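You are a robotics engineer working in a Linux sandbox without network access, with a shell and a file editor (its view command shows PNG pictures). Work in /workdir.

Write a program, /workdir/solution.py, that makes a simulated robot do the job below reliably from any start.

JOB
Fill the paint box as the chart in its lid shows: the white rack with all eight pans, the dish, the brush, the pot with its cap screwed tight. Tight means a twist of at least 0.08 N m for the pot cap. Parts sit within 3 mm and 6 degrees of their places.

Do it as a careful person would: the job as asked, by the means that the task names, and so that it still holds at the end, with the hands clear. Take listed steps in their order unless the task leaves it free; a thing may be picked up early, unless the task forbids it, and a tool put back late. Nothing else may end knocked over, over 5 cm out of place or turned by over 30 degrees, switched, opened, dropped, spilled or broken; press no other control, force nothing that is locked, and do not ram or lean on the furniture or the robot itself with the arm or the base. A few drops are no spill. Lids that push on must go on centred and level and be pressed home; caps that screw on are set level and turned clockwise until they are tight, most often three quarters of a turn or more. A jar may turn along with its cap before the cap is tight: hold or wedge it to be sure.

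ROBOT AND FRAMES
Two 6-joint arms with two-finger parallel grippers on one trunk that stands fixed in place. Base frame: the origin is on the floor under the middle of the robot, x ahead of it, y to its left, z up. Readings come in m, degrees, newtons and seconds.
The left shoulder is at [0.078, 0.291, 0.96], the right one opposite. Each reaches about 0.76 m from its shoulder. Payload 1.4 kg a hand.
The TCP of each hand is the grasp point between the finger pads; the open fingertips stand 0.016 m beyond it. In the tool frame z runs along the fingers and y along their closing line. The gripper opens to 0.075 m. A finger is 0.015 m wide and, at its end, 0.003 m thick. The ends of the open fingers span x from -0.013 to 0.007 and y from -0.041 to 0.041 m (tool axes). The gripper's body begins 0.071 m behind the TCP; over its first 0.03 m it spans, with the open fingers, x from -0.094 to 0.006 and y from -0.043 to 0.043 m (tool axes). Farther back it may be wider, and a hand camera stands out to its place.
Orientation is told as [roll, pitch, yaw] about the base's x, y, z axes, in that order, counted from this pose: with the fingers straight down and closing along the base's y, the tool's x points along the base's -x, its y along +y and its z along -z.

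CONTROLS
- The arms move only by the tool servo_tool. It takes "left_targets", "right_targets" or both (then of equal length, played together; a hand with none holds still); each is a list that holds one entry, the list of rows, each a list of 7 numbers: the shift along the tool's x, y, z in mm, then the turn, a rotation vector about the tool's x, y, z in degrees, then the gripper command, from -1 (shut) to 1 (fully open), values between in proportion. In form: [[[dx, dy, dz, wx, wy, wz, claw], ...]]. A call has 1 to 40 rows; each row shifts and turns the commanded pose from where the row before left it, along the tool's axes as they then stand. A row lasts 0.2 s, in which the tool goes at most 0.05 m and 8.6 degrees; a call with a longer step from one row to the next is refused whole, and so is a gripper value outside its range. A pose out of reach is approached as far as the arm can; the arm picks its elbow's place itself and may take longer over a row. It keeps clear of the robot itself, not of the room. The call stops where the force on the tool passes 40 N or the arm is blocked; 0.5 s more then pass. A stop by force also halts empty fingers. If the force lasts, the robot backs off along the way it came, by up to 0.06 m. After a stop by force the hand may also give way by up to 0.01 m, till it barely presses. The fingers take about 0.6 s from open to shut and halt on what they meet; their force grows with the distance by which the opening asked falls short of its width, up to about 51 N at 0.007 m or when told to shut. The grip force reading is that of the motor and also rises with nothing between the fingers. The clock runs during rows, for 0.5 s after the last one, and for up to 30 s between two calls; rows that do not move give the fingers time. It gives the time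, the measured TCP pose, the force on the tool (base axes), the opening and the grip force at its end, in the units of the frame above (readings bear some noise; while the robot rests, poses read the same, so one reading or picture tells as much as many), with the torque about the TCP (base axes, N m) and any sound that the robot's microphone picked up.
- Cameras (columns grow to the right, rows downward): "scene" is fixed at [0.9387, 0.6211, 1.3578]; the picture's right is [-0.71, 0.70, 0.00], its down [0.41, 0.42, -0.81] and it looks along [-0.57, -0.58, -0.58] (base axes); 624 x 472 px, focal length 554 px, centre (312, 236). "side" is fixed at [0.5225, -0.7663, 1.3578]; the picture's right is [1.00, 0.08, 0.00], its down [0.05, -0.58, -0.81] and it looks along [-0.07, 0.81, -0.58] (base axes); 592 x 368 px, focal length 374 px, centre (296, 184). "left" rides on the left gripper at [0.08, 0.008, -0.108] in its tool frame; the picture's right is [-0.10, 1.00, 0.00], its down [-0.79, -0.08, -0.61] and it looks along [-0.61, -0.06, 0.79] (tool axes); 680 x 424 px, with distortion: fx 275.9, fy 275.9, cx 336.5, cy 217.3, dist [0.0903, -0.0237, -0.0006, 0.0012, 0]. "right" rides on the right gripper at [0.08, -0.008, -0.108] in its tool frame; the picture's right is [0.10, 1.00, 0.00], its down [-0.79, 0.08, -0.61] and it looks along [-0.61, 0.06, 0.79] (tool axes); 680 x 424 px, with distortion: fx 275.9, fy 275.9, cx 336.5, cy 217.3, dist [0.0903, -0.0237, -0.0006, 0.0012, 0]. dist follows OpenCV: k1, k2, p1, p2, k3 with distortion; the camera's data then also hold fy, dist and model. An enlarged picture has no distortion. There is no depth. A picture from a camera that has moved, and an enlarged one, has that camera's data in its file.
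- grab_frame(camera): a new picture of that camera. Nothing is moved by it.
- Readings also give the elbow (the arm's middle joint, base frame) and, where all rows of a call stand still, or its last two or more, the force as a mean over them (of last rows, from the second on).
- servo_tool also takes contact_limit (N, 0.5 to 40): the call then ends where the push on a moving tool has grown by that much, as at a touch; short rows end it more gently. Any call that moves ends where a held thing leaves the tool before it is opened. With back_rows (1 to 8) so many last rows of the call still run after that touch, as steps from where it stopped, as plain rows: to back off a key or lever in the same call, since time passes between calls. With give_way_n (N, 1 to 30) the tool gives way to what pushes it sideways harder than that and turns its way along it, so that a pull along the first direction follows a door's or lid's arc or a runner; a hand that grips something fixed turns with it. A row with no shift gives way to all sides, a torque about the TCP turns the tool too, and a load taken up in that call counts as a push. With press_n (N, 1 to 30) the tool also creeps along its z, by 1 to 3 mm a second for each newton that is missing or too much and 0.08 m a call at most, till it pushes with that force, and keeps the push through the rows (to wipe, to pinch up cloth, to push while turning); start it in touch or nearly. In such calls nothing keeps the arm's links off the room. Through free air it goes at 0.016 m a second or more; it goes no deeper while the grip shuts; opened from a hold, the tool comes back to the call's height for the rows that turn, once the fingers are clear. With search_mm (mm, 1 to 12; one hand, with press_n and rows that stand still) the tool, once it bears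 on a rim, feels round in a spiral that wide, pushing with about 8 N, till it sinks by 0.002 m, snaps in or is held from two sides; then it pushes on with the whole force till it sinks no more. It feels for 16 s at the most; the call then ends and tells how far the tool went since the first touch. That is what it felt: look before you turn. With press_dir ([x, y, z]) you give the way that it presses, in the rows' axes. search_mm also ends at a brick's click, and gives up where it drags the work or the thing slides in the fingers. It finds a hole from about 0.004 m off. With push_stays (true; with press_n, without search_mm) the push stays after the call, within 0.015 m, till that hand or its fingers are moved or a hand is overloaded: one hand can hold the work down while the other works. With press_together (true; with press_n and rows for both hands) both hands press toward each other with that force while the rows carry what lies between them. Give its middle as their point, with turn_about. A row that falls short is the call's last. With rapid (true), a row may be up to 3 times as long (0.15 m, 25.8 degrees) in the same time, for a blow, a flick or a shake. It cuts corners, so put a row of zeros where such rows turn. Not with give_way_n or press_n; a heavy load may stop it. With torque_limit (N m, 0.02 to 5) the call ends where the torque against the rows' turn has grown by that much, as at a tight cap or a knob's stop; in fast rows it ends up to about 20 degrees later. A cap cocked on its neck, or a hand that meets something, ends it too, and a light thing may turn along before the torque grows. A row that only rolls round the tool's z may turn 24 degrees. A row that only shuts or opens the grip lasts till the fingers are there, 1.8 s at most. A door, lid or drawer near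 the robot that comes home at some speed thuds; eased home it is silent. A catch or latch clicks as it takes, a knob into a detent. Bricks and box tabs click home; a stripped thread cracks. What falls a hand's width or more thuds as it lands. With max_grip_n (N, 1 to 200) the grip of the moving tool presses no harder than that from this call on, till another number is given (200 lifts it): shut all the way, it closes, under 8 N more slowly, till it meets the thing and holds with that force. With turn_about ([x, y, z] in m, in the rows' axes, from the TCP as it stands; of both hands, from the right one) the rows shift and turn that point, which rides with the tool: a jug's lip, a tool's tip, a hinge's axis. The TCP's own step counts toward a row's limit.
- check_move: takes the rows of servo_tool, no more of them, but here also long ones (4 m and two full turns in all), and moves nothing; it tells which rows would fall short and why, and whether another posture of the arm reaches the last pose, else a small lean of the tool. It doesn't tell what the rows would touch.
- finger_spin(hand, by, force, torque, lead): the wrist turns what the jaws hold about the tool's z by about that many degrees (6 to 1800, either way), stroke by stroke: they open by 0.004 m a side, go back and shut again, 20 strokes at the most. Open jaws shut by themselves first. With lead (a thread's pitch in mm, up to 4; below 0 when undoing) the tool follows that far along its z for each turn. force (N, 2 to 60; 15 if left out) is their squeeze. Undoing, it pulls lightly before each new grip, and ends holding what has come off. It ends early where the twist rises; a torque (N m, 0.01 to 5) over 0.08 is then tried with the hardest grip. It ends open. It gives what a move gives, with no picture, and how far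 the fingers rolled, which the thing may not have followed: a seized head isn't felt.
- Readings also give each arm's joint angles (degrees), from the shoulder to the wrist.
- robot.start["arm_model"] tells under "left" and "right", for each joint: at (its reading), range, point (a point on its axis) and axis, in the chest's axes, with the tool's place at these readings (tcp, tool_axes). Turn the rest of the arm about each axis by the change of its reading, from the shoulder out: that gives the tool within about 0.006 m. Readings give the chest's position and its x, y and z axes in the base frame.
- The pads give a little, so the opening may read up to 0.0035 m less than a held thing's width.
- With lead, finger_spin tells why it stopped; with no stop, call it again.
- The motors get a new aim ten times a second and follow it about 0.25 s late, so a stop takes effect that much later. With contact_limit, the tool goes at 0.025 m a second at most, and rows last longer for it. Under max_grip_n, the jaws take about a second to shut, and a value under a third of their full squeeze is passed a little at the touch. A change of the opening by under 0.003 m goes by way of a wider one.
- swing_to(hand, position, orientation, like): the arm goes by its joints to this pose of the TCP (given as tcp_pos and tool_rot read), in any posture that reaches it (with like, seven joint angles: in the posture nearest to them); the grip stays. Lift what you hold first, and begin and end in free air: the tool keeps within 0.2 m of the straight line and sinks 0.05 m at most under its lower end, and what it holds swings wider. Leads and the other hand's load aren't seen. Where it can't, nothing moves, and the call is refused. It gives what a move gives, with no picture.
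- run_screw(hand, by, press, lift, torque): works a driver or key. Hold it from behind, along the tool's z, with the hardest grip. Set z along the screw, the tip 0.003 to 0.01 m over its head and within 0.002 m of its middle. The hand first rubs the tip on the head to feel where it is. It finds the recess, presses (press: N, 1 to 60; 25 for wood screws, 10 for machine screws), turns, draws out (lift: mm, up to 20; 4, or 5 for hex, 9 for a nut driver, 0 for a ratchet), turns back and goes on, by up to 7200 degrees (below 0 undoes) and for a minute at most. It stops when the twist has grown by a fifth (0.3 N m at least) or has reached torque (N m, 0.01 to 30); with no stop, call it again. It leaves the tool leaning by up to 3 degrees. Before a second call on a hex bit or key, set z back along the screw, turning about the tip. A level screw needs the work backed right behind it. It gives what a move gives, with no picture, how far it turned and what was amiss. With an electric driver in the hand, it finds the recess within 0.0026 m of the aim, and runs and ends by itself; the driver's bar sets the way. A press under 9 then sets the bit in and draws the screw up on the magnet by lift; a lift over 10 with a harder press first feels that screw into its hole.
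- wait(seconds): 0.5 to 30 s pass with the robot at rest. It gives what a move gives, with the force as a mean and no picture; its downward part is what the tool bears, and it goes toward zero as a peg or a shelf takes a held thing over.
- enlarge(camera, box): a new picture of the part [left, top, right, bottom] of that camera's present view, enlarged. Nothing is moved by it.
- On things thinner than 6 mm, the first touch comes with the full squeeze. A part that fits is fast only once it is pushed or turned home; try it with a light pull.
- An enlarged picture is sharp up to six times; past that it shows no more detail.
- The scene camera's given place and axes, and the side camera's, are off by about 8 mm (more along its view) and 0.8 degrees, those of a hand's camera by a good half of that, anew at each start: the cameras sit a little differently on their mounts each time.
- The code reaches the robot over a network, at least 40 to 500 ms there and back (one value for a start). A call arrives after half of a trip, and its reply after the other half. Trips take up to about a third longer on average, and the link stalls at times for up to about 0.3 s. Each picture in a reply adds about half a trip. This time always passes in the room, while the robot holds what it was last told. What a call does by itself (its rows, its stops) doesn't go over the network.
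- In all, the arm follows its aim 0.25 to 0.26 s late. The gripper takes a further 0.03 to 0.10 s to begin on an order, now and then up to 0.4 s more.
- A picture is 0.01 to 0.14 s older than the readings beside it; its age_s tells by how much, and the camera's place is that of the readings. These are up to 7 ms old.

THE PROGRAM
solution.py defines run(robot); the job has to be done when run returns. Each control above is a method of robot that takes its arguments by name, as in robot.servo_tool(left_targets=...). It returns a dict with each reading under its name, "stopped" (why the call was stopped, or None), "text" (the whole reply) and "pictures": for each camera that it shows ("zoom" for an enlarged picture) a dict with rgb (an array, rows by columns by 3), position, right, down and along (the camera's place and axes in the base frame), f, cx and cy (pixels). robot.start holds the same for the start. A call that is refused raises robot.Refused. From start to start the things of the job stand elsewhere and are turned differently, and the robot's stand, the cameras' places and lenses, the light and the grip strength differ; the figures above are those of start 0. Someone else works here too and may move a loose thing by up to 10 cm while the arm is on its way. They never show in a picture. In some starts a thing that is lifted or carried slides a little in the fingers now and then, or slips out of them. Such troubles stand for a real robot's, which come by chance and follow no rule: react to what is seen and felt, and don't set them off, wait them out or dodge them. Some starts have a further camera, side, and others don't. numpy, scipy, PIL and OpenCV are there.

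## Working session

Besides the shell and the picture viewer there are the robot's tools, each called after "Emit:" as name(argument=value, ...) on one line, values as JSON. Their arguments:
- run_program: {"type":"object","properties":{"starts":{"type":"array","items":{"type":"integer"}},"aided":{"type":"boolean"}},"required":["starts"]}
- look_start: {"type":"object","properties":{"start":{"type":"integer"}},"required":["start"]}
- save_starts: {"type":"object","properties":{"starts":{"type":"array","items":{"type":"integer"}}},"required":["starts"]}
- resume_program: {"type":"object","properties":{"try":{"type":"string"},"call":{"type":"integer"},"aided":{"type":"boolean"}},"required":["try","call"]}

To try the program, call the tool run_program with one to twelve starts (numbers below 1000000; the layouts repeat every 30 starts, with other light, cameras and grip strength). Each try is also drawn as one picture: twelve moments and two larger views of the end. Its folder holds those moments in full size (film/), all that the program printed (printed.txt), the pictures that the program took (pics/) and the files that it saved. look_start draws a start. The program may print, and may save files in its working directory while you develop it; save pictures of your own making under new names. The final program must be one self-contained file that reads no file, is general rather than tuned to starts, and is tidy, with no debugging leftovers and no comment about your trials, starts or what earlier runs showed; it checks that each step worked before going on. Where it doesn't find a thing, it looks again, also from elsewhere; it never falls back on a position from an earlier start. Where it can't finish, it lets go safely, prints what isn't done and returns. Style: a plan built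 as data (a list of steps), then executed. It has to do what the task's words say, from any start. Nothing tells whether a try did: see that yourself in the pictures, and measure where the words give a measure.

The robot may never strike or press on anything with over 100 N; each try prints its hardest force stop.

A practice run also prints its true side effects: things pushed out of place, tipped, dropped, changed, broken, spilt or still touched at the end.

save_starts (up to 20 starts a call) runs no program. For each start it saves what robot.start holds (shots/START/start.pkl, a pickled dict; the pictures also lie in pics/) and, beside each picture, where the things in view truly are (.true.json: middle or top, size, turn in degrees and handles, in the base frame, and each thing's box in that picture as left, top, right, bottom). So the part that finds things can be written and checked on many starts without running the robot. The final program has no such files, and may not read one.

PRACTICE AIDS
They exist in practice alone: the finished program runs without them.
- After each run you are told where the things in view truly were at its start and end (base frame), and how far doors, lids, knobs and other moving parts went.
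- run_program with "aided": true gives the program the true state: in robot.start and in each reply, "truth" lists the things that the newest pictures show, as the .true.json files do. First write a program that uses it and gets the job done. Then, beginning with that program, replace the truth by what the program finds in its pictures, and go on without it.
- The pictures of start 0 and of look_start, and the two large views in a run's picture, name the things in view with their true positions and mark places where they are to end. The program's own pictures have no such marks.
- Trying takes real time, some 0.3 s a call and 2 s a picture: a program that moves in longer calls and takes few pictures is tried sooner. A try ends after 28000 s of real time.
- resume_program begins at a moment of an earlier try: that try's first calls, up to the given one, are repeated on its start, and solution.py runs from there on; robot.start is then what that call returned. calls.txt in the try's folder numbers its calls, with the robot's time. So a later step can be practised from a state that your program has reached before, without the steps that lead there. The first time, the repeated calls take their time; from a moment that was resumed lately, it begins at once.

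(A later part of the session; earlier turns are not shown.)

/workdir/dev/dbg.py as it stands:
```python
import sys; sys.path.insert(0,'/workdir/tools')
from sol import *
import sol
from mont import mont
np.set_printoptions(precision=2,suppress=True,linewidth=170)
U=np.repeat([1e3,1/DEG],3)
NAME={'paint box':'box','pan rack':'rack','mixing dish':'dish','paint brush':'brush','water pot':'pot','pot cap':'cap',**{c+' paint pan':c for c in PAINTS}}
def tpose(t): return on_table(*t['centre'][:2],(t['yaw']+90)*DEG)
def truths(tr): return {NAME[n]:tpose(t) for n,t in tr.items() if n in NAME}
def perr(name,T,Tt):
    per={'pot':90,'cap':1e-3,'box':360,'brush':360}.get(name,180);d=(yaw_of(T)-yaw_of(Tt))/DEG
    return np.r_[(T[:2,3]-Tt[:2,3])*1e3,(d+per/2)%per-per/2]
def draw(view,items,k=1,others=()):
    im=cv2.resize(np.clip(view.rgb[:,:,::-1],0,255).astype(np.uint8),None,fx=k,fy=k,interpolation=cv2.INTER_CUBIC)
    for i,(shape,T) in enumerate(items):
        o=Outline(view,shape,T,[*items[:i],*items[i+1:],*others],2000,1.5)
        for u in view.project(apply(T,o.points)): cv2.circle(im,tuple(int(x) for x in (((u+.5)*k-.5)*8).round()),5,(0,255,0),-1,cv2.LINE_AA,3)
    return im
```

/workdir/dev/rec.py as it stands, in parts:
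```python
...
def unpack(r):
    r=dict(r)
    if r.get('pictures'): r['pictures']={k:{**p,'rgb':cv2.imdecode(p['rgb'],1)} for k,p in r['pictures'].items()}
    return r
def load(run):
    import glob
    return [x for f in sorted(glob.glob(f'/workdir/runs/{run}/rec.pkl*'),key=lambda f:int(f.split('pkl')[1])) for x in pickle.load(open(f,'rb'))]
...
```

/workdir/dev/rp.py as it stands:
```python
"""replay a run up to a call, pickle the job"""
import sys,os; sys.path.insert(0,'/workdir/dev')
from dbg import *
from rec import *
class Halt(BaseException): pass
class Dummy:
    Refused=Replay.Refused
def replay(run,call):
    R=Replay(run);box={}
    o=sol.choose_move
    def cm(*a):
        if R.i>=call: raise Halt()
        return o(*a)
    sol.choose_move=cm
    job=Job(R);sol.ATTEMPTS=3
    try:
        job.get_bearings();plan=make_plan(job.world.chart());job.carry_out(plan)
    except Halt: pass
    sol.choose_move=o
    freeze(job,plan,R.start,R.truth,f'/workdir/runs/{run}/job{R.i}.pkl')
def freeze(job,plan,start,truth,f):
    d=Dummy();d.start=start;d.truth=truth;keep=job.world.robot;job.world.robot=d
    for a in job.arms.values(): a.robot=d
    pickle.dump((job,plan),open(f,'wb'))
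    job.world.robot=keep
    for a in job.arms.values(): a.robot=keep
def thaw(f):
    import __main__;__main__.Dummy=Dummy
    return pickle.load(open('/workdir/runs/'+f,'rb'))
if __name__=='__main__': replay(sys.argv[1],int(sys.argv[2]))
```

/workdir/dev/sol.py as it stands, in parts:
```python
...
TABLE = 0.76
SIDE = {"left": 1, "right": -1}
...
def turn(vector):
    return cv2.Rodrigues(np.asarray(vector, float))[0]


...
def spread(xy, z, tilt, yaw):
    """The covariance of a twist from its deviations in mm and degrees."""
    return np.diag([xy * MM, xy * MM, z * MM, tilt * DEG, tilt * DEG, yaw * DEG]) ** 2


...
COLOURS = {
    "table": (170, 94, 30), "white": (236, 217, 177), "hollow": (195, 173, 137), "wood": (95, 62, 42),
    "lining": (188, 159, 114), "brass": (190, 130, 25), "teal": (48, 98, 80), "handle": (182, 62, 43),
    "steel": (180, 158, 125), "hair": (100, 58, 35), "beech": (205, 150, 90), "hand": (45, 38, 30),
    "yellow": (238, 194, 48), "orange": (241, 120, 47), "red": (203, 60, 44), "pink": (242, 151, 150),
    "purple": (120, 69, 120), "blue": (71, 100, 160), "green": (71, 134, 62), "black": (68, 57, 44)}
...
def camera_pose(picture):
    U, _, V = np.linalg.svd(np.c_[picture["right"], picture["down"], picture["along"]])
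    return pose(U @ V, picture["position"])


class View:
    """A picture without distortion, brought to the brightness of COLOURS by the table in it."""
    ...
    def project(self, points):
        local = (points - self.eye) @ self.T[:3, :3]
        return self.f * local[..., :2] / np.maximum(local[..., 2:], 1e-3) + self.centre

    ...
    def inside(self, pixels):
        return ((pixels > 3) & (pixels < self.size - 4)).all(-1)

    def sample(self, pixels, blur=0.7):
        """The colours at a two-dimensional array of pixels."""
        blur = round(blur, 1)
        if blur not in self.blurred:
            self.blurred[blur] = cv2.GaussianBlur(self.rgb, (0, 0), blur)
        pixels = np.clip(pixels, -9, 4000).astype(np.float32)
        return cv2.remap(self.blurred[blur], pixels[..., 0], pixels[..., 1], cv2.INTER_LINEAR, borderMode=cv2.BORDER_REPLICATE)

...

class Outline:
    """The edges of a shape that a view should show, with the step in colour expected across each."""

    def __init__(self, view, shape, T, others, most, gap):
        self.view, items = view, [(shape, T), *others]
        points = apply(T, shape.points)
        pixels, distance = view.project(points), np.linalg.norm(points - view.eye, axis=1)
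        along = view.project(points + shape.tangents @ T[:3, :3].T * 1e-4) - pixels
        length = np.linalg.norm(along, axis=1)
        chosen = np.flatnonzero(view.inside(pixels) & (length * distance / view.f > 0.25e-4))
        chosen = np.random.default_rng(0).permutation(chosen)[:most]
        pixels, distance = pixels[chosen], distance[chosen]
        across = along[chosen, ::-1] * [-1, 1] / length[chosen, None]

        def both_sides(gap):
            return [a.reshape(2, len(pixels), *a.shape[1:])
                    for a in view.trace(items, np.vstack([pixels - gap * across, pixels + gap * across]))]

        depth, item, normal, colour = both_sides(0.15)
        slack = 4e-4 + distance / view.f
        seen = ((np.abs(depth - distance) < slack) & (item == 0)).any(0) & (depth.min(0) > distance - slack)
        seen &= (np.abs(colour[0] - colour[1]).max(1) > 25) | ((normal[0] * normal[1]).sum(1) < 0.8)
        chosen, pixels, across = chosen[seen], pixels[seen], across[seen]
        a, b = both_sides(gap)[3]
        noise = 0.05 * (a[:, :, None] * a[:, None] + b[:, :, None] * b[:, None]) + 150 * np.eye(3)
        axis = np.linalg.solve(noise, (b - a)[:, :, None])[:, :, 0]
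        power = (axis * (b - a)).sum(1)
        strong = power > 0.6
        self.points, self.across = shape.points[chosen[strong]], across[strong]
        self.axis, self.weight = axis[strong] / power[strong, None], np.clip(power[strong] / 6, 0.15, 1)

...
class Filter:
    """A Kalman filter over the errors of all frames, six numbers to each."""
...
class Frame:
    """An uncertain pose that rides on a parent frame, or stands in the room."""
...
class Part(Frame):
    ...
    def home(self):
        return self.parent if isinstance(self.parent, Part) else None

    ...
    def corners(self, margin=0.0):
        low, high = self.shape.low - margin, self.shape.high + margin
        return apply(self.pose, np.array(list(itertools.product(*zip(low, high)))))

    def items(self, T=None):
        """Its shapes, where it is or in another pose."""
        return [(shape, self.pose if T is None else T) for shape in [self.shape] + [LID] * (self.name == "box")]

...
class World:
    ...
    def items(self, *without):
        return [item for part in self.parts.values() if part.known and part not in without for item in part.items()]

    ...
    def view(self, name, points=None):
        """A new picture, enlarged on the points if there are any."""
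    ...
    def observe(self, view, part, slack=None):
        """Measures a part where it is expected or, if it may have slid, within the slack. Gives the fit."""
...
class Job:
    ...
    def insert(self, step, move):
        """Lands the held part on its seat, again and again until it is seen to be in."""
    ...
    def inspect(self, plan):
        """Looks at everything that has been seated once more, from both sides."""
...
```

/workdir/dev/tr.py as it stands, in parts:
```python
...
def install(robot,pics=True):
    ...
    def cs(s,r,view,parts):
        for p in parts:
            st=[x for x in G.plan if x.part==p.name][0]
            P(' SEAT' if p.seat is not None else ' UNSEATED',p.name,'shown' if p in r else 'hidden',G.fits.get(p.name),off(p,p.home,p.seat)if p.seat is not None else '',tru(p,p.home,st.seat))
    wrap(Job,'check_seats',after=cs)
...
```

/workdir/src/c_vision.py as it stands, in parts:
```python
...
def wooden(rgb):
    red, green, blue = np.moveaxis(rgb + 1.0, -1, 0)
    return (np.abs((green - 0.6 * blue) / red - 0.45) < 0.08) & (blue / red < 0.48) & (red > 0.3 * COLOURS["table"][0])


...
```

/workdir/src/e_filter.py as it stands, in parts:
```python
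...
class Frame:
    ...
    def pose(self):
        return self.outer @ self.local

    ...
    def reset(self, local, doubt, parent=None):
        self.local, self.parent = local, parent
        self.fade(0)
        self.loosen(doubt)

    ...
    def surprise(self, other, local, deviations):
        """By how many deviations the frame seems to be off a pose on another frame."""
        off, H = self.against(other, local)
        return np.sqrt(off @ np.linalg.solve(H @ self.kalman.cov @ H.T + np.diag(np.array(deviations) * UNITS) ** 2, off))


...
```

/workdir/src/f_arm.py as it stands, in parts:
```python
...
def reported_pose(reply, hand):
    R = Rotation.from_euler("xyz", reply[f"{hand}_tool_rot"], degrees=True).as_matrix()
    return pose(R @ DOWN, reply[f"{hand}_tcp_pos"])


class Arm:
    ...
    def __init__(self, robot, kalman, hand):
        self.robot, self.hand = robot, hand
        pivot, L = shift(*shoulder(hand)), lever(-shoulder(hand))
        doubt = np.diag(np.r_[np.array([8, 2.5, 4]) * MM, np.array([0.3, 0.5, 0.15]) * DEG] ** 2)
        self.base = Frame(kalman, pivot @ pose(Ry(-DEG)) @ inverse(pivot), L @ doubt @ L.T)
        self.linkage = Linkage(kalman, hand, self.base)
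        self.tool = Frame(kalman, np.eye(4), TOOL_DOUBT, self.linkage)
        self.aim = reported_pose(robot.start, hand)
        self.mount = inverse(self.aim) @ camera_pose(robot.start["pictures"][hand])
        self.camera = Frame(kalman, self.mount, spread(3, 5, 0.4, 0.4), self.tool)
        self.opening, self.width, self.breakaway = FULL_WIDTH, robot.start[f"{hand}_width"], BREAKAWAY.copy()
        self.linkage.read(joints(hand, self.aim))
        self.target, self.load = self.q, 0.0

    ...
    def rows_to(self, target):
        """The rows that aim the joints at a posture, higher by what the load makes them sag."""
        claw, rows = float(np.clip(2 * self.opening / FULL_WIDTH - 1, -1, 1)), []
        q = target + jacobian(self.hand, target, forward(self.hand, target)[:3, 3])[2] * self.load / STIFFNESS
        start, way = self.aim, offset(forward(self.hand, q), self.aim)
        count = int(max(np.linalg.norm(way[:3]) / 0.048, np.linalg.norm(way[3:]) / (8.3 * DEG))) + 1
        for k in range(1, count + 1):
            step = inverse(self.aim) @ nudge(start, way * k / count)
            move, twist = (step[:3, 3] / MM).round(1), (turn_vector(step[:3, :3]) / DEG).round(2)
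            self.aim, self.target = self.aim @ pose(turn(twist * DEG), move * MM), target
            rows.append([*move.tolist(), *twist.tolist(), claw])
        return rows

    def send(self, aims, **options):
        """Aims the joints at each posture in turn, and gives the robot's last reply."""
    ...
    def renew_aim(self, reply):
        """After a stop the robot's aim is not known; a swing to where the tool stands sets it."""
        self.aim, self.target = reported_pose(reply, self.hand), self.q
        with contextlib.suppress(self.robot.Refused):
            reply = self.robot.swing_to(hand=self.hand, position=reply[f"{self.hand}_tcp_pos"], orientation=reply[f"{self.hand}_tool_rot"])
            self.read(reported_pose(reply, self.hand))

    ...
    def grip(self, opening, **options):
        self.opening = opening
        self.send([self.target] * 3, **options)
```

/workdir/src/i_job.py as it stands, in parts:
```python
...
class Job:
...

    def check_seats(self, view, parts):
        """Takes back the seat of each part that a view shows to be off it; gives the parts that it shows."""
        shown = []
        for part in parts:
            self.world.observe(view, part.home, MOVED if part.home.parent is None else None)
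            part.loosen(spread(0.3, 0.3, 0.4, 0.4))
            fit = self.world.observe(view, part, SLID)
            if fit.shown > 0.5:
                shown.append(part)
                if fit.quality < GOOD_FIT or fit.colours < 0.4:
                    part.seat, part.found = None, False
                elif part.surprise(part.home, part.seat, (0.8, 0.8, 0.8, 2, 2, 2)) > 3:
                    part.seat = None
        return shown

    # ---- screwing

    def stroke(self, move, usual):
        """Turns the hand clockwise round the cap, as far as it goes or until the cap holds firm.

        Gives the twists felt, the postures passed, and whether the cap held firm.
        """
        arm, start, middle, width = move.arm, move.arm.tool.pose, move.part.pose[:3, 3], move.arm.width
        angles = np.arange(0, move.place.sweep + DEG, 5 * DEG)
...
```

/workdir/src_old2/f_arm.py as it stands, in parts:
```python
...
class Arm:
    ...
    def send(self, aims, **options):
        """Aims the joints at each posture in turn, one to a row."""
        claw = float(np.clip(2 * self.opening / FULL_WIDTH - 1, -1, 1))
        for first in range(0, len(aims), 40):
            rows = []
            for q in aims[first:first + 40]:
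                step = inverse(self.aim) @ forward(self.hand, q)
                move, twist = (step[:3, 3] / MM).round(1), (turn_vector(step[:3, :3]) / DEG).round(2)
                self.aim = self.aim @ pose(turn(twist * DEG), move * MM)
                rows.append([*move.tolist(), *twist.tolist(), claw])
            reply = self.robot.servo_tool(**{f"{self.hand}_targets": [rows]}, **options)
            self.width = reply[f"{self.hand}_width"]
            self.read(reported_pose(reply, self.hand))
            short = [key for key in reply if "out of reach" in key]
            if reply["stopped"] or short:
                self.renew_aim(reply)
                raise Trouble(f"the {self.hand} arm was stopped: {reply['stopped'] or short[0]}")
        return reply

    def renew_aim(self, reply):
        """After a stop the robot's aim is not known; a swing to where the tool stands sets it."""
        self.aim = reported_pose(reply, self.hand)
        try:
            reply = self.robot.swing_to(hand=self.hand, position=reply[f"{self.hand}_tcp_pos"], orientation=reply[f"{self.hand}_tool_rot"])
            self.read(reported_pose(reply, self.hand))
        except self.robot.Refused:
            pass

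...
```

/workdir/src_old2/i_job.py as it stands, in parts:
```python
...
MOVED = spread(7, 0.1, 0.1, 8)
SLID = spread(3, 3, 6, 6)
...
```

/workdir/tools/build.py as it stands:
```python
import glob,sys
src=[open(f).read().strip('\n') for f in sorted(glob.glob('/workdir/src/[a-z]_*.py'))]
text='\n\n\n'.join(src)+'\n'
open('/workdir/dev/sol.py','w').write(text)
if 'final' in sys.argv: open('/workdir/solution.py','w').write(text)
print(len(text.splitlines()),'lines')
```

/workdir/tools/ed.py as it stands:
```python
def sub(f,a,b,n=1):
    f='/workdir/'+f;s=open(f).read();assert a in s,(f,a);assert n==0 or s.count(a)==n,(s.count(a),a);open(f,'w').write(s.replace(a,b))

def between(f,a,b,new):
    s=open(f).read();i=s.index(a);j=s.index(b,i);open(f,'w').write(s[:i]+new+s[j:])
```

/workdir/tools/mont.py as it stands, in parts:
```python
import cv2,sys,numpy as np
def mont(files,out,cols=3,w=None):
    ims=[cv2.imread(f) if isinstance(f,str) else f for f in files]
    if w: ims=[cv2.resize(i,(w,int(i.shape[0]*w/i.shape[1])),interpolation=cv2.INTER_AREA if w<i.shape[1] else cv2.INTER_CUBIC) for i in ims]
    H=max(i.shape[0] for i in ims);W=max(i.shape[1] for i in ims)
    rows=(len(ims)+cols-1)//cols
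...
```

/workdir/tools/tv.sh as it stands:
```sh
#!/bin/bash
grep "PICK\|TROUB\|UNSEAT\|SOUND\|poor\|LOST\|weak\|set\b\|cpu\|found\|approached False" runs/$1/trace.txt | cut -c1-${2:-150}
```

View /tmp/a.png

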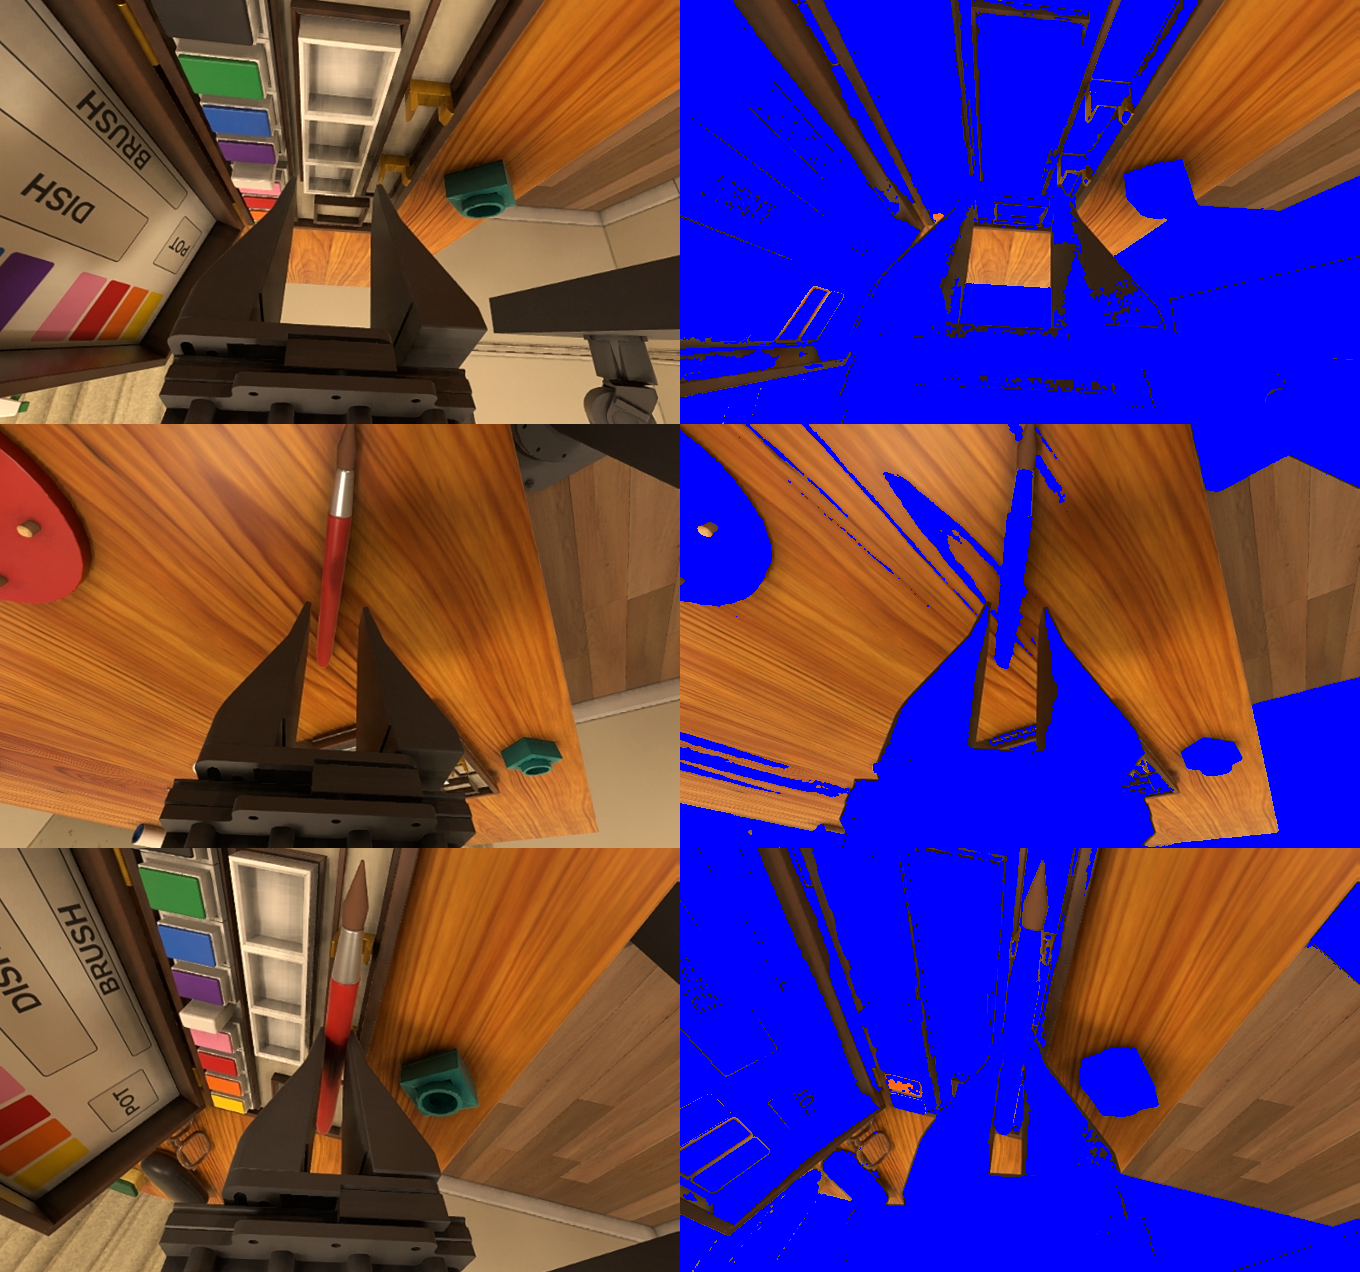

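```bash
cd /workdir && cat > tools/w2.py <<'E'
import sys,glob,os; sys.path.insert(0,'/workdir/dev')
from dbg import *
from rec import *
A=[]
for d in sorted(glob.glob('/workdir/runs/01[678]*')):
    L=load(os.path.basename(d));tr={};P=[]
    for i,(n,k,r) in enumerate(L):
        for t in r.get('truth',[]): tr[t['name']]=t
        if n=='grab_frame' and k['camera'] in SIDE and 'paint box' in tr and i>10:
            p=list(unpack(r)['pictures'].values())[0];K=Filter();v=View(p,k['camera'],Frame(K,camera_pose(p),spread(1,1,1,1)),None)
            b=np.array(tr['paint box']['centre'])
            g=np.stack(np.meshgrid(np.arange(b[0]-.13,b[0]+.04,.004),np.arange(b[1]-.3,b[1]+.38,.004),[TABLE]),-1).reshape(-1,3)
            ok=np.ones(len(g),bool)
            for nm,t in tr.items():
                c=np.array(t['centre']);rad={'paint box':.2,'pan rack':.16,'paint brush':.13,'mixing dish':.11}.get(nm,.07)
                ok&=np.linalg.norm(g-c,axis=1)>rad
            px=v.project(g);ok&=v.inside(px)&((g-v.eye)@v.T[:3,2]>.05)&((px[:,1]<150)|(abs(px[:,0]-336)>200)&(px[:,1]<300))&(np.linalg.norm(g-v.eye,axis=1)<.3)
            if ok.sum()>20: P.append(v.sample(px[None,ok],.8)[0])
    if P:
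        P=np.vstack(P);r,g,b=P.T+1;f=(g-.6*b)/r;A.append(P)
        print(d[-12:],len(P),np.percentile(f,[.1,1,5,50,95,99,99.9]),np.percentile(b/r,[50,95,99,99.9]),np.percentile(r/COLOURS['table'][0],[.1,1,5,50]))
for c in COLOURS:
    r,g,b=np.array(COLOURS[c])+1.;print(c,'%.2f %.2f %.2f'%((g-.6*b)/r,b/r,r/COLOURS['table'][0]),end='; ')
E
python tools/w2.py
```

```text
/016_start11 419 [0.38 0.39 0.4  0.46 0.49 0.49 0.5 ] [0.14 0.18 0.19 0.21] [0.7  0.72 0.75 1.06]
s/016_start2 307 [0.33 0.33 0.36 0.43 0.47 0.48 0.48] [0.18 0.29 0.3  0.31] [0.57 0.59 0.69 0.98]
/017_start10 2483 [0.37 0.38 0.41 0.47 0.52 0.72 0.74] [0.16 0.2  0.23 0.62] [0.71 0.79 0.88 1.14]
s/017_start4 1337 [0.36 0.37 0.4  0.46 0.5  0.5  0.51] [0.16 0.3  0.4  0.41] [0.67 0.84 0.89 1.06]
s/017_start5 2332 [0.35 0.39 0.41 0.45 0.5  0.69 0.7 ] [0.16 0.21 0.31 0.67] [0.71 0.8  0.93 1.17]
s/017_start7 1699 [0.38 0.4  0.41 0.46 0.5  0.62 0.7 ] [0.22 0.36 0.52 0.59] [0.9  0.94 1.02 1.29]
s/018_start0 8467 [0.33 0.35 0.38 0.44 0.49 0.52 1.  ] [0.18 0.31 0.36 1.29] [0.3  0.7  0.84 1.05]
/018_start16 1827 [0.39 0.4  0.41 0.45 0.49 0.49 0.5 ] [0.13 0.15 0.15 0.16] [0.67 0.73 0.83 1.  ]
s/018_start7 3223 [0.38 0.41 0.42 0.46 0.5  0.65 0.69] [0.15 0.26 0.35 0.43] [0.79 0.93 0.99 1.14]
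s/018_start9 4978 [0.34 0.36 0.39 0.46 0.5  0.51 0.52] [0.16 0.31 0.39 0.42] [0.67 0.74 0.82 1.03]
table 0.45 0.18 1.01; white 0.47 0.75 1.39; hollow 0.47 0.70 1.15; wood 0.39 0.45 0.56; lining 0.48 0.61 1.11; brass 0.60 0.14 1.12; teal 1.03 1.65 0.29; handle 0.20 0.24 1.08; steel 0.46 0.70 1.06; hair 0.37 0.36 0.59; beech 0.47 0.44 1.21; hand 0.44 0.67 0.27; yellow 0.69 0.21 1.41; orange 0.38 0.20 1.42; red 0.17 0.22 1.20; pink 0.25 0.62 1.43; purple -0.02 1.00 0.71; blue 0.06 2.24 0.42; green 1.35 0.88 0.42; black 0.45 0.65 0.41; 
```

```bash
cd /workdir && awk -F'[][ ]' '$2>=509 && $2<=620' runs/018_start0/trace.txt | grep -v surprise | cut -c1-150; ls runs/018_start0/dbg | awk '$1>"0509"' | tr '\n' ' '
```

```text
[509 1089]  set [546.57  -6.92] err [ 8.6  1.1 -0.2] z 0.773 tilt 0
[512 1102]  SEAT pink shown q0.76 c1.00 s0.98 [ 0.2  0.1  0.2 -0.2  0.3 -0.2] true [-0.2  0.6  0.2] yaw -180 tilt 0
[512 1102]  SEAT purple shown q0.83 c1.00 s0.93 [ 0.2  0.4  0.3 -0.2  0.1 -0.3] true [-0.7  0.5  0.2] yaw -180 tilt 0
[512 1102]  SEAT red shown q0.76 c1.00 s0.97 [-0.1  0.2 -0.2 -0.2  0.2  0. ] true [0.  0.2 0.2] yaw -180 tilt 0
[512 1102]  SEAT blue shown q0.79 c1.00 s0.97 [ 0.3 -0.1  0.2 -0.   0.4  0.1] true [-0.9  0.9  0.2] yaw 0 tilt 0
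[512 1102]  SEAT orange shown q0.70 c1.00 s0.98 [-0.   0.2 -0.1 -0.2  0.3 -0.1] true [0.3 0.7 0.2] yaw -180 tilt 0
[512 1102]  SEAT green shown q0.77 c1.00 s0.96 [ 0.  -0.3  0.2  0.1  0.3  0.1] true [-1.2  0.3  0.2] yaw -180 tilt 0
[512 1102]  SEAT yellow shown q0.76 c1.00 s0.98 [ 0.   0.   0.  -0.1  0.2 -0.3] true [0.5 0.3 0.2] yaw 0 tilt 0
[512 1102]  UNSEATED black shown q0.55 c1.00 s0.76  true [-1.4  0.8  0.2] yaw -181 tilt 0
[512 1102]  SEAT rack hidden q0.63 c0.99 s0.24 [ 0.2  0.7  0.8  0.7 -2.1  0.8] true [ 0.6 -0.5  0.2] yaw 180 tilt 0
[512 1102]  SEAT dish shown q0.68 c1.00 s0.99 [ 0.3  0.1  0.2  0.  -0.6  0. ] true [ 0.4  0.5 -0.1] yaw 0 tilt 0
[512 1102]  SEAT brush shown q0.82 c1.00 s0.99 [-0.2  0.2  0.4  0.4  0.7 -0.2] true [-0.7  1.1  0.5] yaw -1 tilt 45
[512 1102]  SEAT pot hidden q0.63 c1.00 s0.24 [-0.2  0.   0.1 -0.1 -0.5 -0.1] true [ 0.3  0.1 -0.1] yaw 180 tilt 0
[512 1102]  SEAT cap shown q0.93 c1.00 s1.00 [ 0.4 -0.1  0.3 -0.1  0.4 -0. ] true [ 0.   0.  -7.1] yaw -24 tilt 0
[515 1118]  SEAT pink shown q0.77 c1.00 s0.99 [ 0.2  0.2  0.3 -0.1  0.5 -0.2] true [-0.2  0.6  0.2] yaw -180 tilt 0
[515 1118]  SEAT purple shown q0.76 c1.00 s0.98 [ 0.2  0.4  0.3 -0.2  0.2 -0.2] true [-0.7  0.5  0.2] yaw -180 tilt 0
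[515 1118]  SEAT red shown q0.80 c1.00 s0.99 [ 0.3  0.3 -0.5 -3.   2.4  0.3] true [0.  0.2 0.2] yaw -180 tilt 0
[515 1118]  SEAT blue shown q0.79 c1.00 s0.98 [ 0.1  0.1  0.3 -0.2  0.4  0.1] true [-0.9  0.9  0.2] yaw 0 tilt 0
[515 1118]  SEAT orange shown q0.74 c1.00 s0.99 [ 0.   0.4  0.2 -0.3  0.4 -0.2] true [0.3 0.7 0.2] yaw -180 tilt 0
[515 1118]  SEAT green shown q0.78 c1.00 s0.98 [ 0.   0.1  0.3 -0.1  0.3  0.2] true [-1.2  0.3  0.2] yaw -180 tilt 0
[515 1118]  SEAT yellow shown q0.78 c1.00 s0.98 [-0.1  0.4  0.5 -0.4  0.4 -0.4] true [0.5 0.3 0.2] yaw 0 tilt 0
[515 1118]  SEAT rack hidden q0.52 c0.98 s0.21 [ 0.9  0.2  0.4 -0.5 -2.4 -0.4] true [ 0.6 -0.5  0.2] yaw 180 tilt 0
[515 1118]  SEAT dish shown q0.69 c1.00 s1.00 [ 0.5  0.2  0.3 -0.1 -0.8 -0. ] true [ 0.4  0.5 -0.1] yaw 0 tilt 0
[515 1118]  SEAT brush shown q0.82 c1.00 s0.99 [-0.2  0.3  0.3  0.2  2.  -0.5] true [-0.7  1.1  0.5] yaw -1 tilt 45
[515 1118]  SEAT pot hidden q0.76 c1.00 s0.29 [-0.1  0.1  0.1  0.3 -0.6 -0.1] true [ 0.3  0.1 -0.1] yaw 180 tilt 0
[515 1118]  SEAT cap shown q0.97 c1.00 s1.00 [ 0.3  0.1  0.5 -0.1  0.4  0. ] true [ 0.   0.  -7.1] yaw -24 tilt 0
[515 1118] PICK box right w 6.7 lean 16 cost 3.2 1.6 spot q [19. 56. 65. 43. 93. 14.]
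[517 1126]  approached True err [ 8.   1.9 -0.1] z 0.773 tilt 0
[518 1129]   glide err [ 1.6  0.4  3.4  0.2 -0.4  0.1]
[522 1135]  held w 6.5 in hand [-1.11  0.01 -1.24 -0.04  0.08  0.01]
[522 1135]  set down at [531.17   8.54] 5
[523 1138]   glide err [-9.5 11.7 -0.4  1.3  1.6  1.1]
[524 1141]   glide err [-10.1  17.1  -0.5   1.5   1.4   3.2]
[525 1144]   glide err [-10.4  21.   -0.5   1.9   1.2   4.7]
[528 1150]   glide err [ 2.6  1.4  4.2  0.2 -0.6  0.1]
[529 1150]  set [537.25   3.2 ] err [7.3 3.2 0.3] z 0.773 tilt 0
[529 1150] PICK black right w 30 lean 46 cost 4.0 4.5  q [ 16.  69.  40.  60.  58. -71.]
[531 1160]  approached True err [ 8.   5.8 -1.7] z 0.780 tilt 0
[532 1164]   glide err [-1.8 -0.7 -3.  -0.1  0.3  0.1]
[539 1176]   settle 5 [ 0.6 -0.2 -2.   1.9 -0.3 -0.4]
[541 1181]  held w 28.9 in hand [ 1.07 -0.01  1.63  0.05 -1.92  0.01]
[544 1184]   sight [ 0.5 -0.5 31.1 -0.  -0.6  0.1] q [0.74, 0.68] true [-0.5 -4.  33.2] yaw -181 tilt 3
[545 1188]   glide err [ 2.1  0.9  4.8  0.3 -0.6  0.2]
[546 1188]   sight [ -2.1  -2.7   1.2 -19.7   0.3   1.1] q [0.53, 0.68] true [-2.5 -4.   6.2] yaw -181 tilt 2
[554 1203]   settle 8 [ 0.6 -0.  -0.1  2.4 -0.7 -1.5]
[557 1212]   press moved [-0.1 -0.4 -2.  -0.2  0.1  0. ] F [-3.1, 1.4, 5.3]
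[558 1212] TROUBLE the black or the rack is not where it should be
[559 1215]   glide err [ 1.4  0.3  4.2  0.1 -0.6 -0.1]
[559 1215]  set down at [420. -90.] 45
[566 1240]   press moved [-0.   0.  -0.1 -0.1  0.1  0.1] F [0.2, 0.8, 4.6]
[569 1244]  set [420.58 -89.58] err [ 9.6 -0.6  2.3] z 0.768 tilt 0
[571 1247] PICK black right w 19 lean 24 cost 1.7 3.3  q [ 30.  31. 114.  11.  84. -12.]
[573 1257]  approached True err [8.8 1.1 0.8] z 0.768 tilt 0
[579 1270]  held w 18.3 in hand [ 0.75  0.   -0.29 -0.05  0.17  0.03]
[582 1275] TROUBLE the black or the rack is not where it should be
[583 1279]   glide err [ 1.3 -0.   3.4  0.2 -0.5  0. ]
[583 1279]  set down at [420. -90.] 45
[589 1293]   press moved [-0.2 -0.1 -0.1 -0.  -0.   0. ] F [-0.7, -0.3, 2.9]
[592 1297]  set [421.68 -89.8 ] err [7.7 2.2 0.4] z 0.768 tilt 0
[594 1301] PICK black right w 30 lean -10 cost 1.4 3.6  q [21. 48. 85. 51. 80. 66.]
[596 1309]  approached True err [7.6 2.1 0.2] z 0.768 tilt 0
[602 1321]  held w 29.0 in hand [-0.14  0.01  0.52 -0.   -0.39 -0.03]
[605 1326]   sight [-2.9  0.4 27.3 -0.9  0.8 -0.2] q [0.62, 0.42] true [-4.4  0.1 27.2] yaw 0 tilt 1
[611 1337]   sight [-1.7  0.3  7.2 -0.4  0.4 -0.2] q [0.72, 0.35] true [-2.4  0.   7.2] yaw 0 tilt 1
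[615 1345]   press moved [-0.5  0.3 -0.6  0.2 -0.1 -0.1] F [2.2, -0.1, 6.0]
[616 1345]   sight [-0.   0.2  0.6  0.5 -0.3 -0.2] q [0.7, 0.49] true [-1.4 -0.   0.2] yaw -1 tilt 2
[618 1350]   glide err [-1.2 -0.4 -4.1 -0.1  0.4 -0.1]
[619 1350]  SEAT black shown q0.51 c1.00 s1.00 [ 0.1 -0.1  0.1  0.   0.1  0.1] true [-1.4 -0.   0.2] yaw -1 tilt 0
[619 1350] PICK box right w 6.7 lean 16 cost 1.6 1.7 spot q [21. 54. 69. 41. 94. 18.]
0509.jpg 0512.jpg 0515.jpg 0517.jpg 0520.jpg 0529.jpg 0531.jpg 0534.jpg 0543.jpg 0544.jpg 0546.jpg 0558.jpg 0562.jpg 0569.jpg 0571.jpg 0573.jpg 0576.jpg 0581.jpg 0582.jpg 0585.jpg 0592.jpg 0594.jpg 0596.jpg 0599.jpg 0604.jpg 0605.jpg 0611.jpg 0616.jpg 0619.jpg 0621.jpg 0624.jpg 0633.jpg 0636.jpg 0639.jpg 0640.jpg 
```

```bash
cd /workdir && cat tools/mont.py | head -20; python - <<'E'
import cv2,numpy as np
ims=[cv2.resize(cv2.imread('/workdir/runs/018_start0/dbg/%04d.jpg'%n),(680,424)) for n in (546,582,605,611)]
cv2.imwrite('/tmp/a.png',np.vstack([np.hstack(ims[:2]),np.hstack(ims[2:])]))
E
sed -n 1,180p src/b_shapes.py | grep -n "def pan_shape" -A12; grep -n "COLOURS =" -A8 src/b_shapes.py
```

```text
import cv2,sys,numpy as np
def mont(files,out,cols=3,w=None):
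    ims=[cv2.imread(f) if isinstance(f,str) else f for f in files]
    if w: ims=[cv2.resize(i,(w,int(i.shape[0]*w/i.shape[1])),interpolation=cv2.INTER_AREA if w<i.shape[1] else cv2.INTER_CUBIC) for i in ims]
    H=max(i.shape[0] for i in ims);W=max(i.shape[1] for i in ims)
    rows=(len(ims)+cols-1)//cols
    M=np.zeros((rows*H,cols*W,3),np.uint8)
    for k,i in enumerate(ims):
        M[k//cols*H:k//cols*H+i.shape[0],k%cols*W:k%cols*W+i.shape[1]]=i
    cv2.imwrite(out,M)
if __name__=='__main__':
    mont(sys.argv[4:],sys.argv[1],int(sys.argv[2]),int(sys.argv[3]) or None)
147:def pan_shape(paint):
148-    cake = [(sx * (14.1 - inset), sy * (8.7 - inset), z) for sx in (-1, 1) for sy in (-1, 1)
149-            for inset, z in ((0, 13.2), (0, 14.9), (0.7, 15.6))]
150-    return Shape(slab(15, 9.5, 0.4, 13.2, "white") + [(cake, paint)], 1.2)
151-
152-
153-def pot_shape():
154-    return Shape(slab(19.9, 19.9, 0.8, 20.1, "teal") + tube(11.6, 14.5, 20.1, 27.8, "teal"), 2)
155-
156-
157-def cap_shape():
158-    return Shape(lathe([(18.6, 0.8), (18.6, 10.7), (18.4, 11.5)], "white", 32), 2)
159-
3:COLOURS = {
4-    "table": (170, 94, 30), "white": (236, 217, 177), "hollow": (195, 173, 137), "wood": (95, 62, 42),
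5-    "lining": (188, 159, 114), "brass": (190, 130, 25), "teal": (48, 98, 80), "handle": (182, 62, 43),
6-    "steel": (180, 158, 125), "hair": (100, 58, 35), "beech": (205, 150, 90), "hand": (45, 38, 30),
7-    "yellow": (238, 194, 48), "orange": (241, 120, 47), "red": (203, 60, 44), "pink": (242, 151, 150),
8-    "purple": (120, 69, 120), "blue": (71, 100, 160), "green": (71, 134, 62), "black": (68, 57, 44)}
9-PAINTS = ("yellow", "orange", "red", "pink", "purple", "blue", "green", "black")
10-
11-
```

View /tmp/a.png

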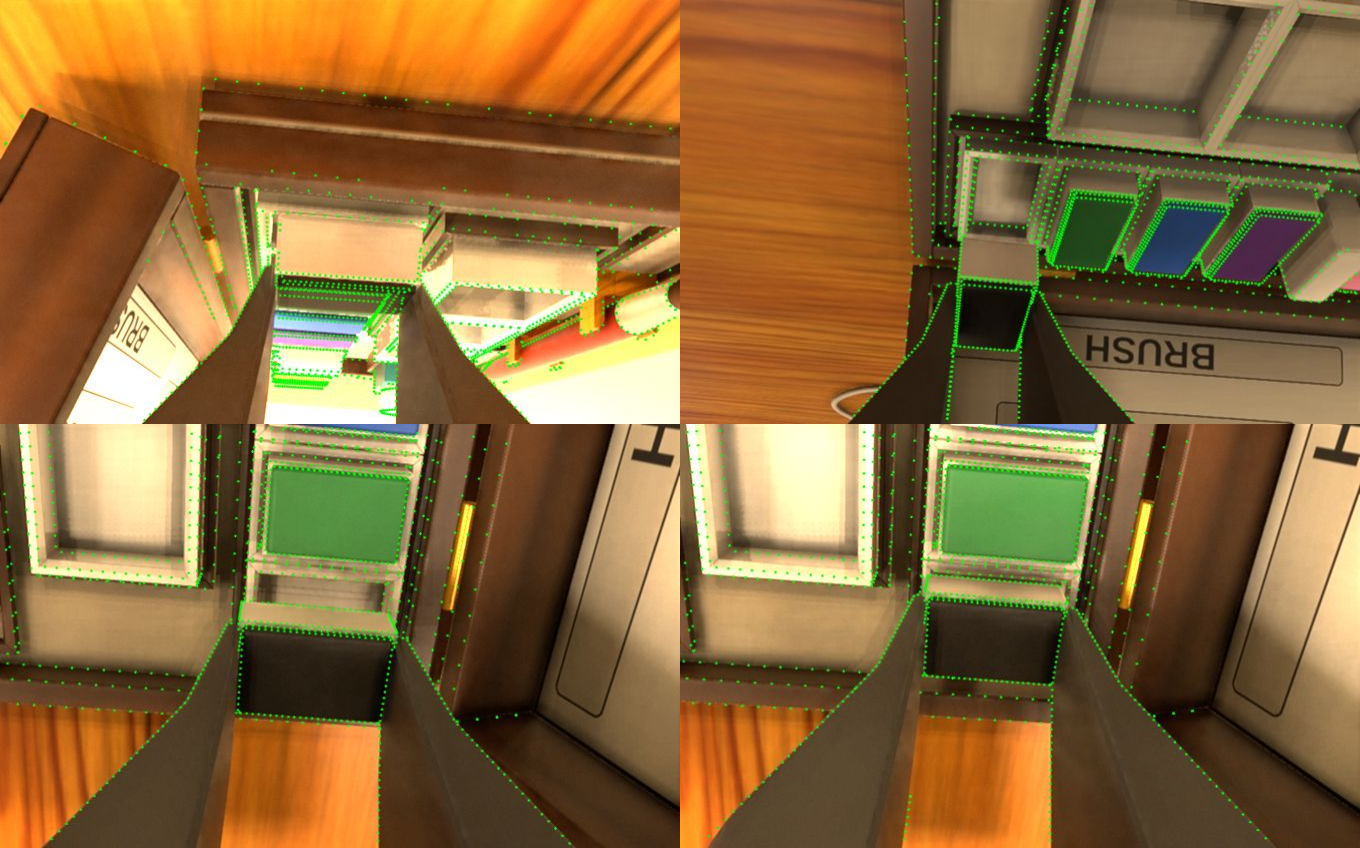

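```bash
cd /workdir && cat > tools/v2.py <<'E'
import sys; sys.path.insert(0,'/workdir/dev')
from rp import *
import inspect
src=inspect.getsource(sol.Outline).replace("strong = power > 0.6","strong = (power > 0.6) & (np.maximum(a, b).max(1) > 80)").replace("class Outline","class Outline2")
exec(src,sol.__dict__)
om=sol.measure;O1=sol.Outline;out=[]
def m(view,shape,prior,doubt,others):
    f=om(view,shape,prior,doubt,others)
    if shape is sol.SHAPES['black'] and f.shown>.3 and f.quality>.15:
        sol.Outline=sol.Outline2;g=om(view,shape,prior,doubt,others);sol.Outline=O1
        if g.pose is not None: print('%.2f>%.2f'%(f.quality,g.quality),end=' ',flush=True)
    return f
sol.measure=m
try: replay(sys.argv[1],int(sys.argv[2]))
except Exception as e: print(e)
E
python tools/v2.py 018_start0 612 2>&1 | tail -c 1500
```

```text
0.77>0.77 0.32>0.32 0.27>0.27 0.83>0.88 0.83>0.88 0.87>0.89 0.43>0.42 0.44>0.43 0.61>0.59 0.62>0.59 0.74>0.73 0.76>0.76 0.40>0.41 0.40>0.41 0.73>0.74 0.72>0.74 0.65>0.66 0.65>0.66 0.55>0.54 0.55>0.54 0.62>0.73 0.63>0.75 0.54>0.57 0.48>0.53 0.50>0.62 0.54>0.61 0.66>0.67 0.68>0.68 0.48>0.63 0.55>0.60 0.58>0.59 0.59>0.61 0.68>0.75 0.68>0.78 0.60>0.67 0.68>0.56 0.56>0.63 0.56>0.56 Trouble: the black or the rack is not where it should be.
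0.51>0.53 0.32>0.32 0.81>0.82 0.81>0.83 0.86>0.86 0.69>0.71 0.69>0.71 0.66>0.65 0.66>0.66 0.43>0.59 0.16>0.49 Trouble: the black or the rack is not where it should be.
0.51>0.52 0.49>0.58 0.70>0.71 0.70>0.71 0.73>0.73 0.73>0.73 0.67>0.67 0.67>0.67 0.73>0.74 0.73>0.74 0.42>0.48 0.46>0.39 0.35>0.47 0.33>0.52 0.49>0.59 0.30>0.55 0.51>0.49 0.49>0.55 0.50>0.45 0.51>0.64 0.61>0.63 0.62>0.64 
```

```bash
cd /workdir && python - <<'E'
import sys; sys.path.insert(0,'tools')
from ed import *
sub('src/c_vision.py',"strong = power > 0.6","strong = (power > 0.6) & (np.maximum(a, b).max(1) > 80)")
sub('src/c_vision.py',"/ red - 0.45) < 0.08)","/ red - 0.42) < 0.13)")
sub('src/f_arm.py','''        self.opening = opening
        self.send([self.target] * 3, **options)''','''        self.opening = opening
        self.send([self.q] * 3, **options)''')
sub('src/f_arm.py',"self.target, self.load = self.q, 0.0","self.load = 0.0")
sub('src/f_arm.py',"self.aim, self.target = self.aim @ pose(turn(twist * DEG), move * MM), target","self.aim = self.aim @ pose(turn(twist * DEG), move * MM)")
sub('src/f_arm.py',"self.aim, self.target = reported_pose(reply, self.hand), self.q","self.aim = reported_pose(reply, self.hand)")
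between('src/i_job.py',"    def check_seats(self, view, parts):","    # ---- screwing",'''    def seems_seated(self, view, part, seat):
        """Whether a view shows a part on a seat; a part that is hidden gets the benefit of the doubt."""
        self.world.observe(view, part.home, MOVED if part.home.parent is None else None)
        part.reset(seat, spread(0.5, 0.5, 0.7, 0.7), part.home)
        fit = self.world.observe(view, part, SLID)
        part.found = fit.shown < 0.5 or fit.quality > GOOD_FIT and fit.colours > 0.4
        return part.found and part.surprise(part.home, seat, (0.8, 0.8, 0.8, 2, 2, 2)) < 3

    def check_seats(self, view, parts):
        """Takes back the seat of each part that a view shows to be off it, also when enlarged."""
        for part in parts:
            if not (self.seems_seated(view, part, part.seat)
                    or self.seems_seated(self.world.view(view.name, part.corners(0.03)), part, part.seat)):
                part.seat = None

''')
sub('dev/tr.py',"'shown' if p in r else 'hidden',","")
E
grep -n "\.target" src/*.py; sed -n 1,111p src/e_filter.py
```

```text
# ---------------------------------------------------------------- what is known about where things are

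class Filter:
    """A Kalman filter over the errors of all frames, six numbers to each."""

    def __init__(self):
        self.frames, self.cov = [], np.zeros((0, 0))

    def update(self, H, information, pull, floor):
        gain = self.cov @ H.T @ np.linalg.inv(np.eye(6) + information @ (H @ self.cov @ H.T + floor))
        self.cov = self.cov - gain @ information @ H @ self.cov
        self.cov = (self.cov + self.cov.T) / 2
        for frame, twist in zip(self.frames, (gain @ pull).reshape(-1, 6)):
            frame.correct(twist)

    def mix(self, slot, rows):
        """Replaces the errors in a slot by a linear mix of all errors."""
        self.cov[slot] = rows @ self.cov
        self.cov[:, slot] = self.cov @ rows.T


class Frame:
    """An uncertain pose that rides on a parent frame, or stands in the room."""

    def __init__(self, kalman, local, doubt, parent=None):
        self.kalman, self.slot = kalman, slice(len(kalman.cov), len(kalman.cov) + 6)
        kalman.frames.append(self)
        kalman.cov = np.pad(kalman.cov, (0, 6))
        self.reset(local, doubt, parent)

    @property
    def outer(self):
        return self.parent.pose if self.parent else np.eye(4)

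    @property
    def pose(self):
        return self.outer @ self.local

    def own_slope(self, point):
        return lever(point - self.pose[:3, 3]) @ np.kron(np.eye(2), self.outer[:3, :3])

    def slope(self, point):
        """How the twist at a point that rides on this frame depends on the filter's errors."""
        H = self.parent.slope(point) if self.parent else np.zeros((6, len(self.kalman.cov)))
        H[:, self.slot] += self.own_slope(point)
        return H

    def correct(self, twist):
        self.local = nudge(self.local, twist)

    def loosen(self, doubt):
        self.kalman.cov[self.slot, self.slot] += doubt

    def fade(self, share):
        self.kalman.cov[self.slot] *= share
        self.kalman.cov[:, self.slot] *= share

    def reset(self, local, doubt, parent=None):
        self.local, self.parent = local, parent
        self.fade(0)
        self.loosen(doubt)

    def attach(self, parent):
        """Lets the frame ride on another parent from where it is."""
        T = self.pose
        H = self.slope(T[:3, 3]) - (parent.slope(T[:3, 3]) if parent else 0)
        self.parent = parent
        self.local = inverse(self.outer) @ T
        self.kalman.mix(self.slot, np.kron(np.eye(2), self.outer[:3, :3].T) @ H)

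    def against(self, other, local):
        """The offset from a pose on another frame, in that frame's axes, and how it depends on the errors."""
        point = self.pose[:3, 3]
        H = np.kron(np.eye(2), other.pose[:3, :3].T) @ (self.slope(point) - other.slope(point))
        return offset(inverse(other.pose) @ self.pose, local), H

    def expect(self, other, local, deviations):
        """Tells the filter that the pose on another frame is about this, by deviations in mm and degrees."""
        off, H = self.against(other, local)
        information = np.diag((np.array(deviations) * UNITS) ** -2.0)
        self.kalman.update(H, information, -information @ off, 0)

    def surprise(self, other, local, deviations):
        """By how many deviations the frame seems to be off a pose on another frame."""
        off, H = self.against(other, local)
        return np.sqrt(off @ np.linalg.solve(H @ self.kalman.cov @ H.T + np.diag(np.array(deviations) * UNITS) ** 2, off))


class Linkage(Frame):
    """An arm's joints: they are off their readings by offsets, by the first one's play and by the wrist's sag."""

    def __init__(self, kalman, hand, base):
        super().__init__(kalman, np.eye(4), np.diag(np.array([0.5, 1, 1, 2, 1.3, 2.3]) * DEG) ** 2, base)
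        self.hand, self.offsets, self.play, self.q = hand, np.zeros(6), 0.0, None

    def errors(self, q):
        return self.offsets + WRIST_GIVE * burden(self.hand, q) + self.play * np.eye(6)[0]

    def read(self, q):
        if self.q is not None:
            self.play = np.clip(self.play - (q - self.q)[0], -PLAY, PLAY)
        self.q = q
        self.correct(np.zeros(6))

    def own_slope(self, point):
        J = jacobian(self.hand, self.q + self.offsets, apply(inverse(self.outer), point))
        return np.kron(np.eye(2), self.outer[:3, :3]) @ J

    def correct(self, twist):
        self.offsets = self.offsets + twist
        self.local = forward(self.hand, self.q + self.errors(self.q))
```

```bash
cd /workdir && python tools/build.py && python -c "
import sys; sys.path.insert(0,'dev'); import tr"
```

```text
1990 lines
```

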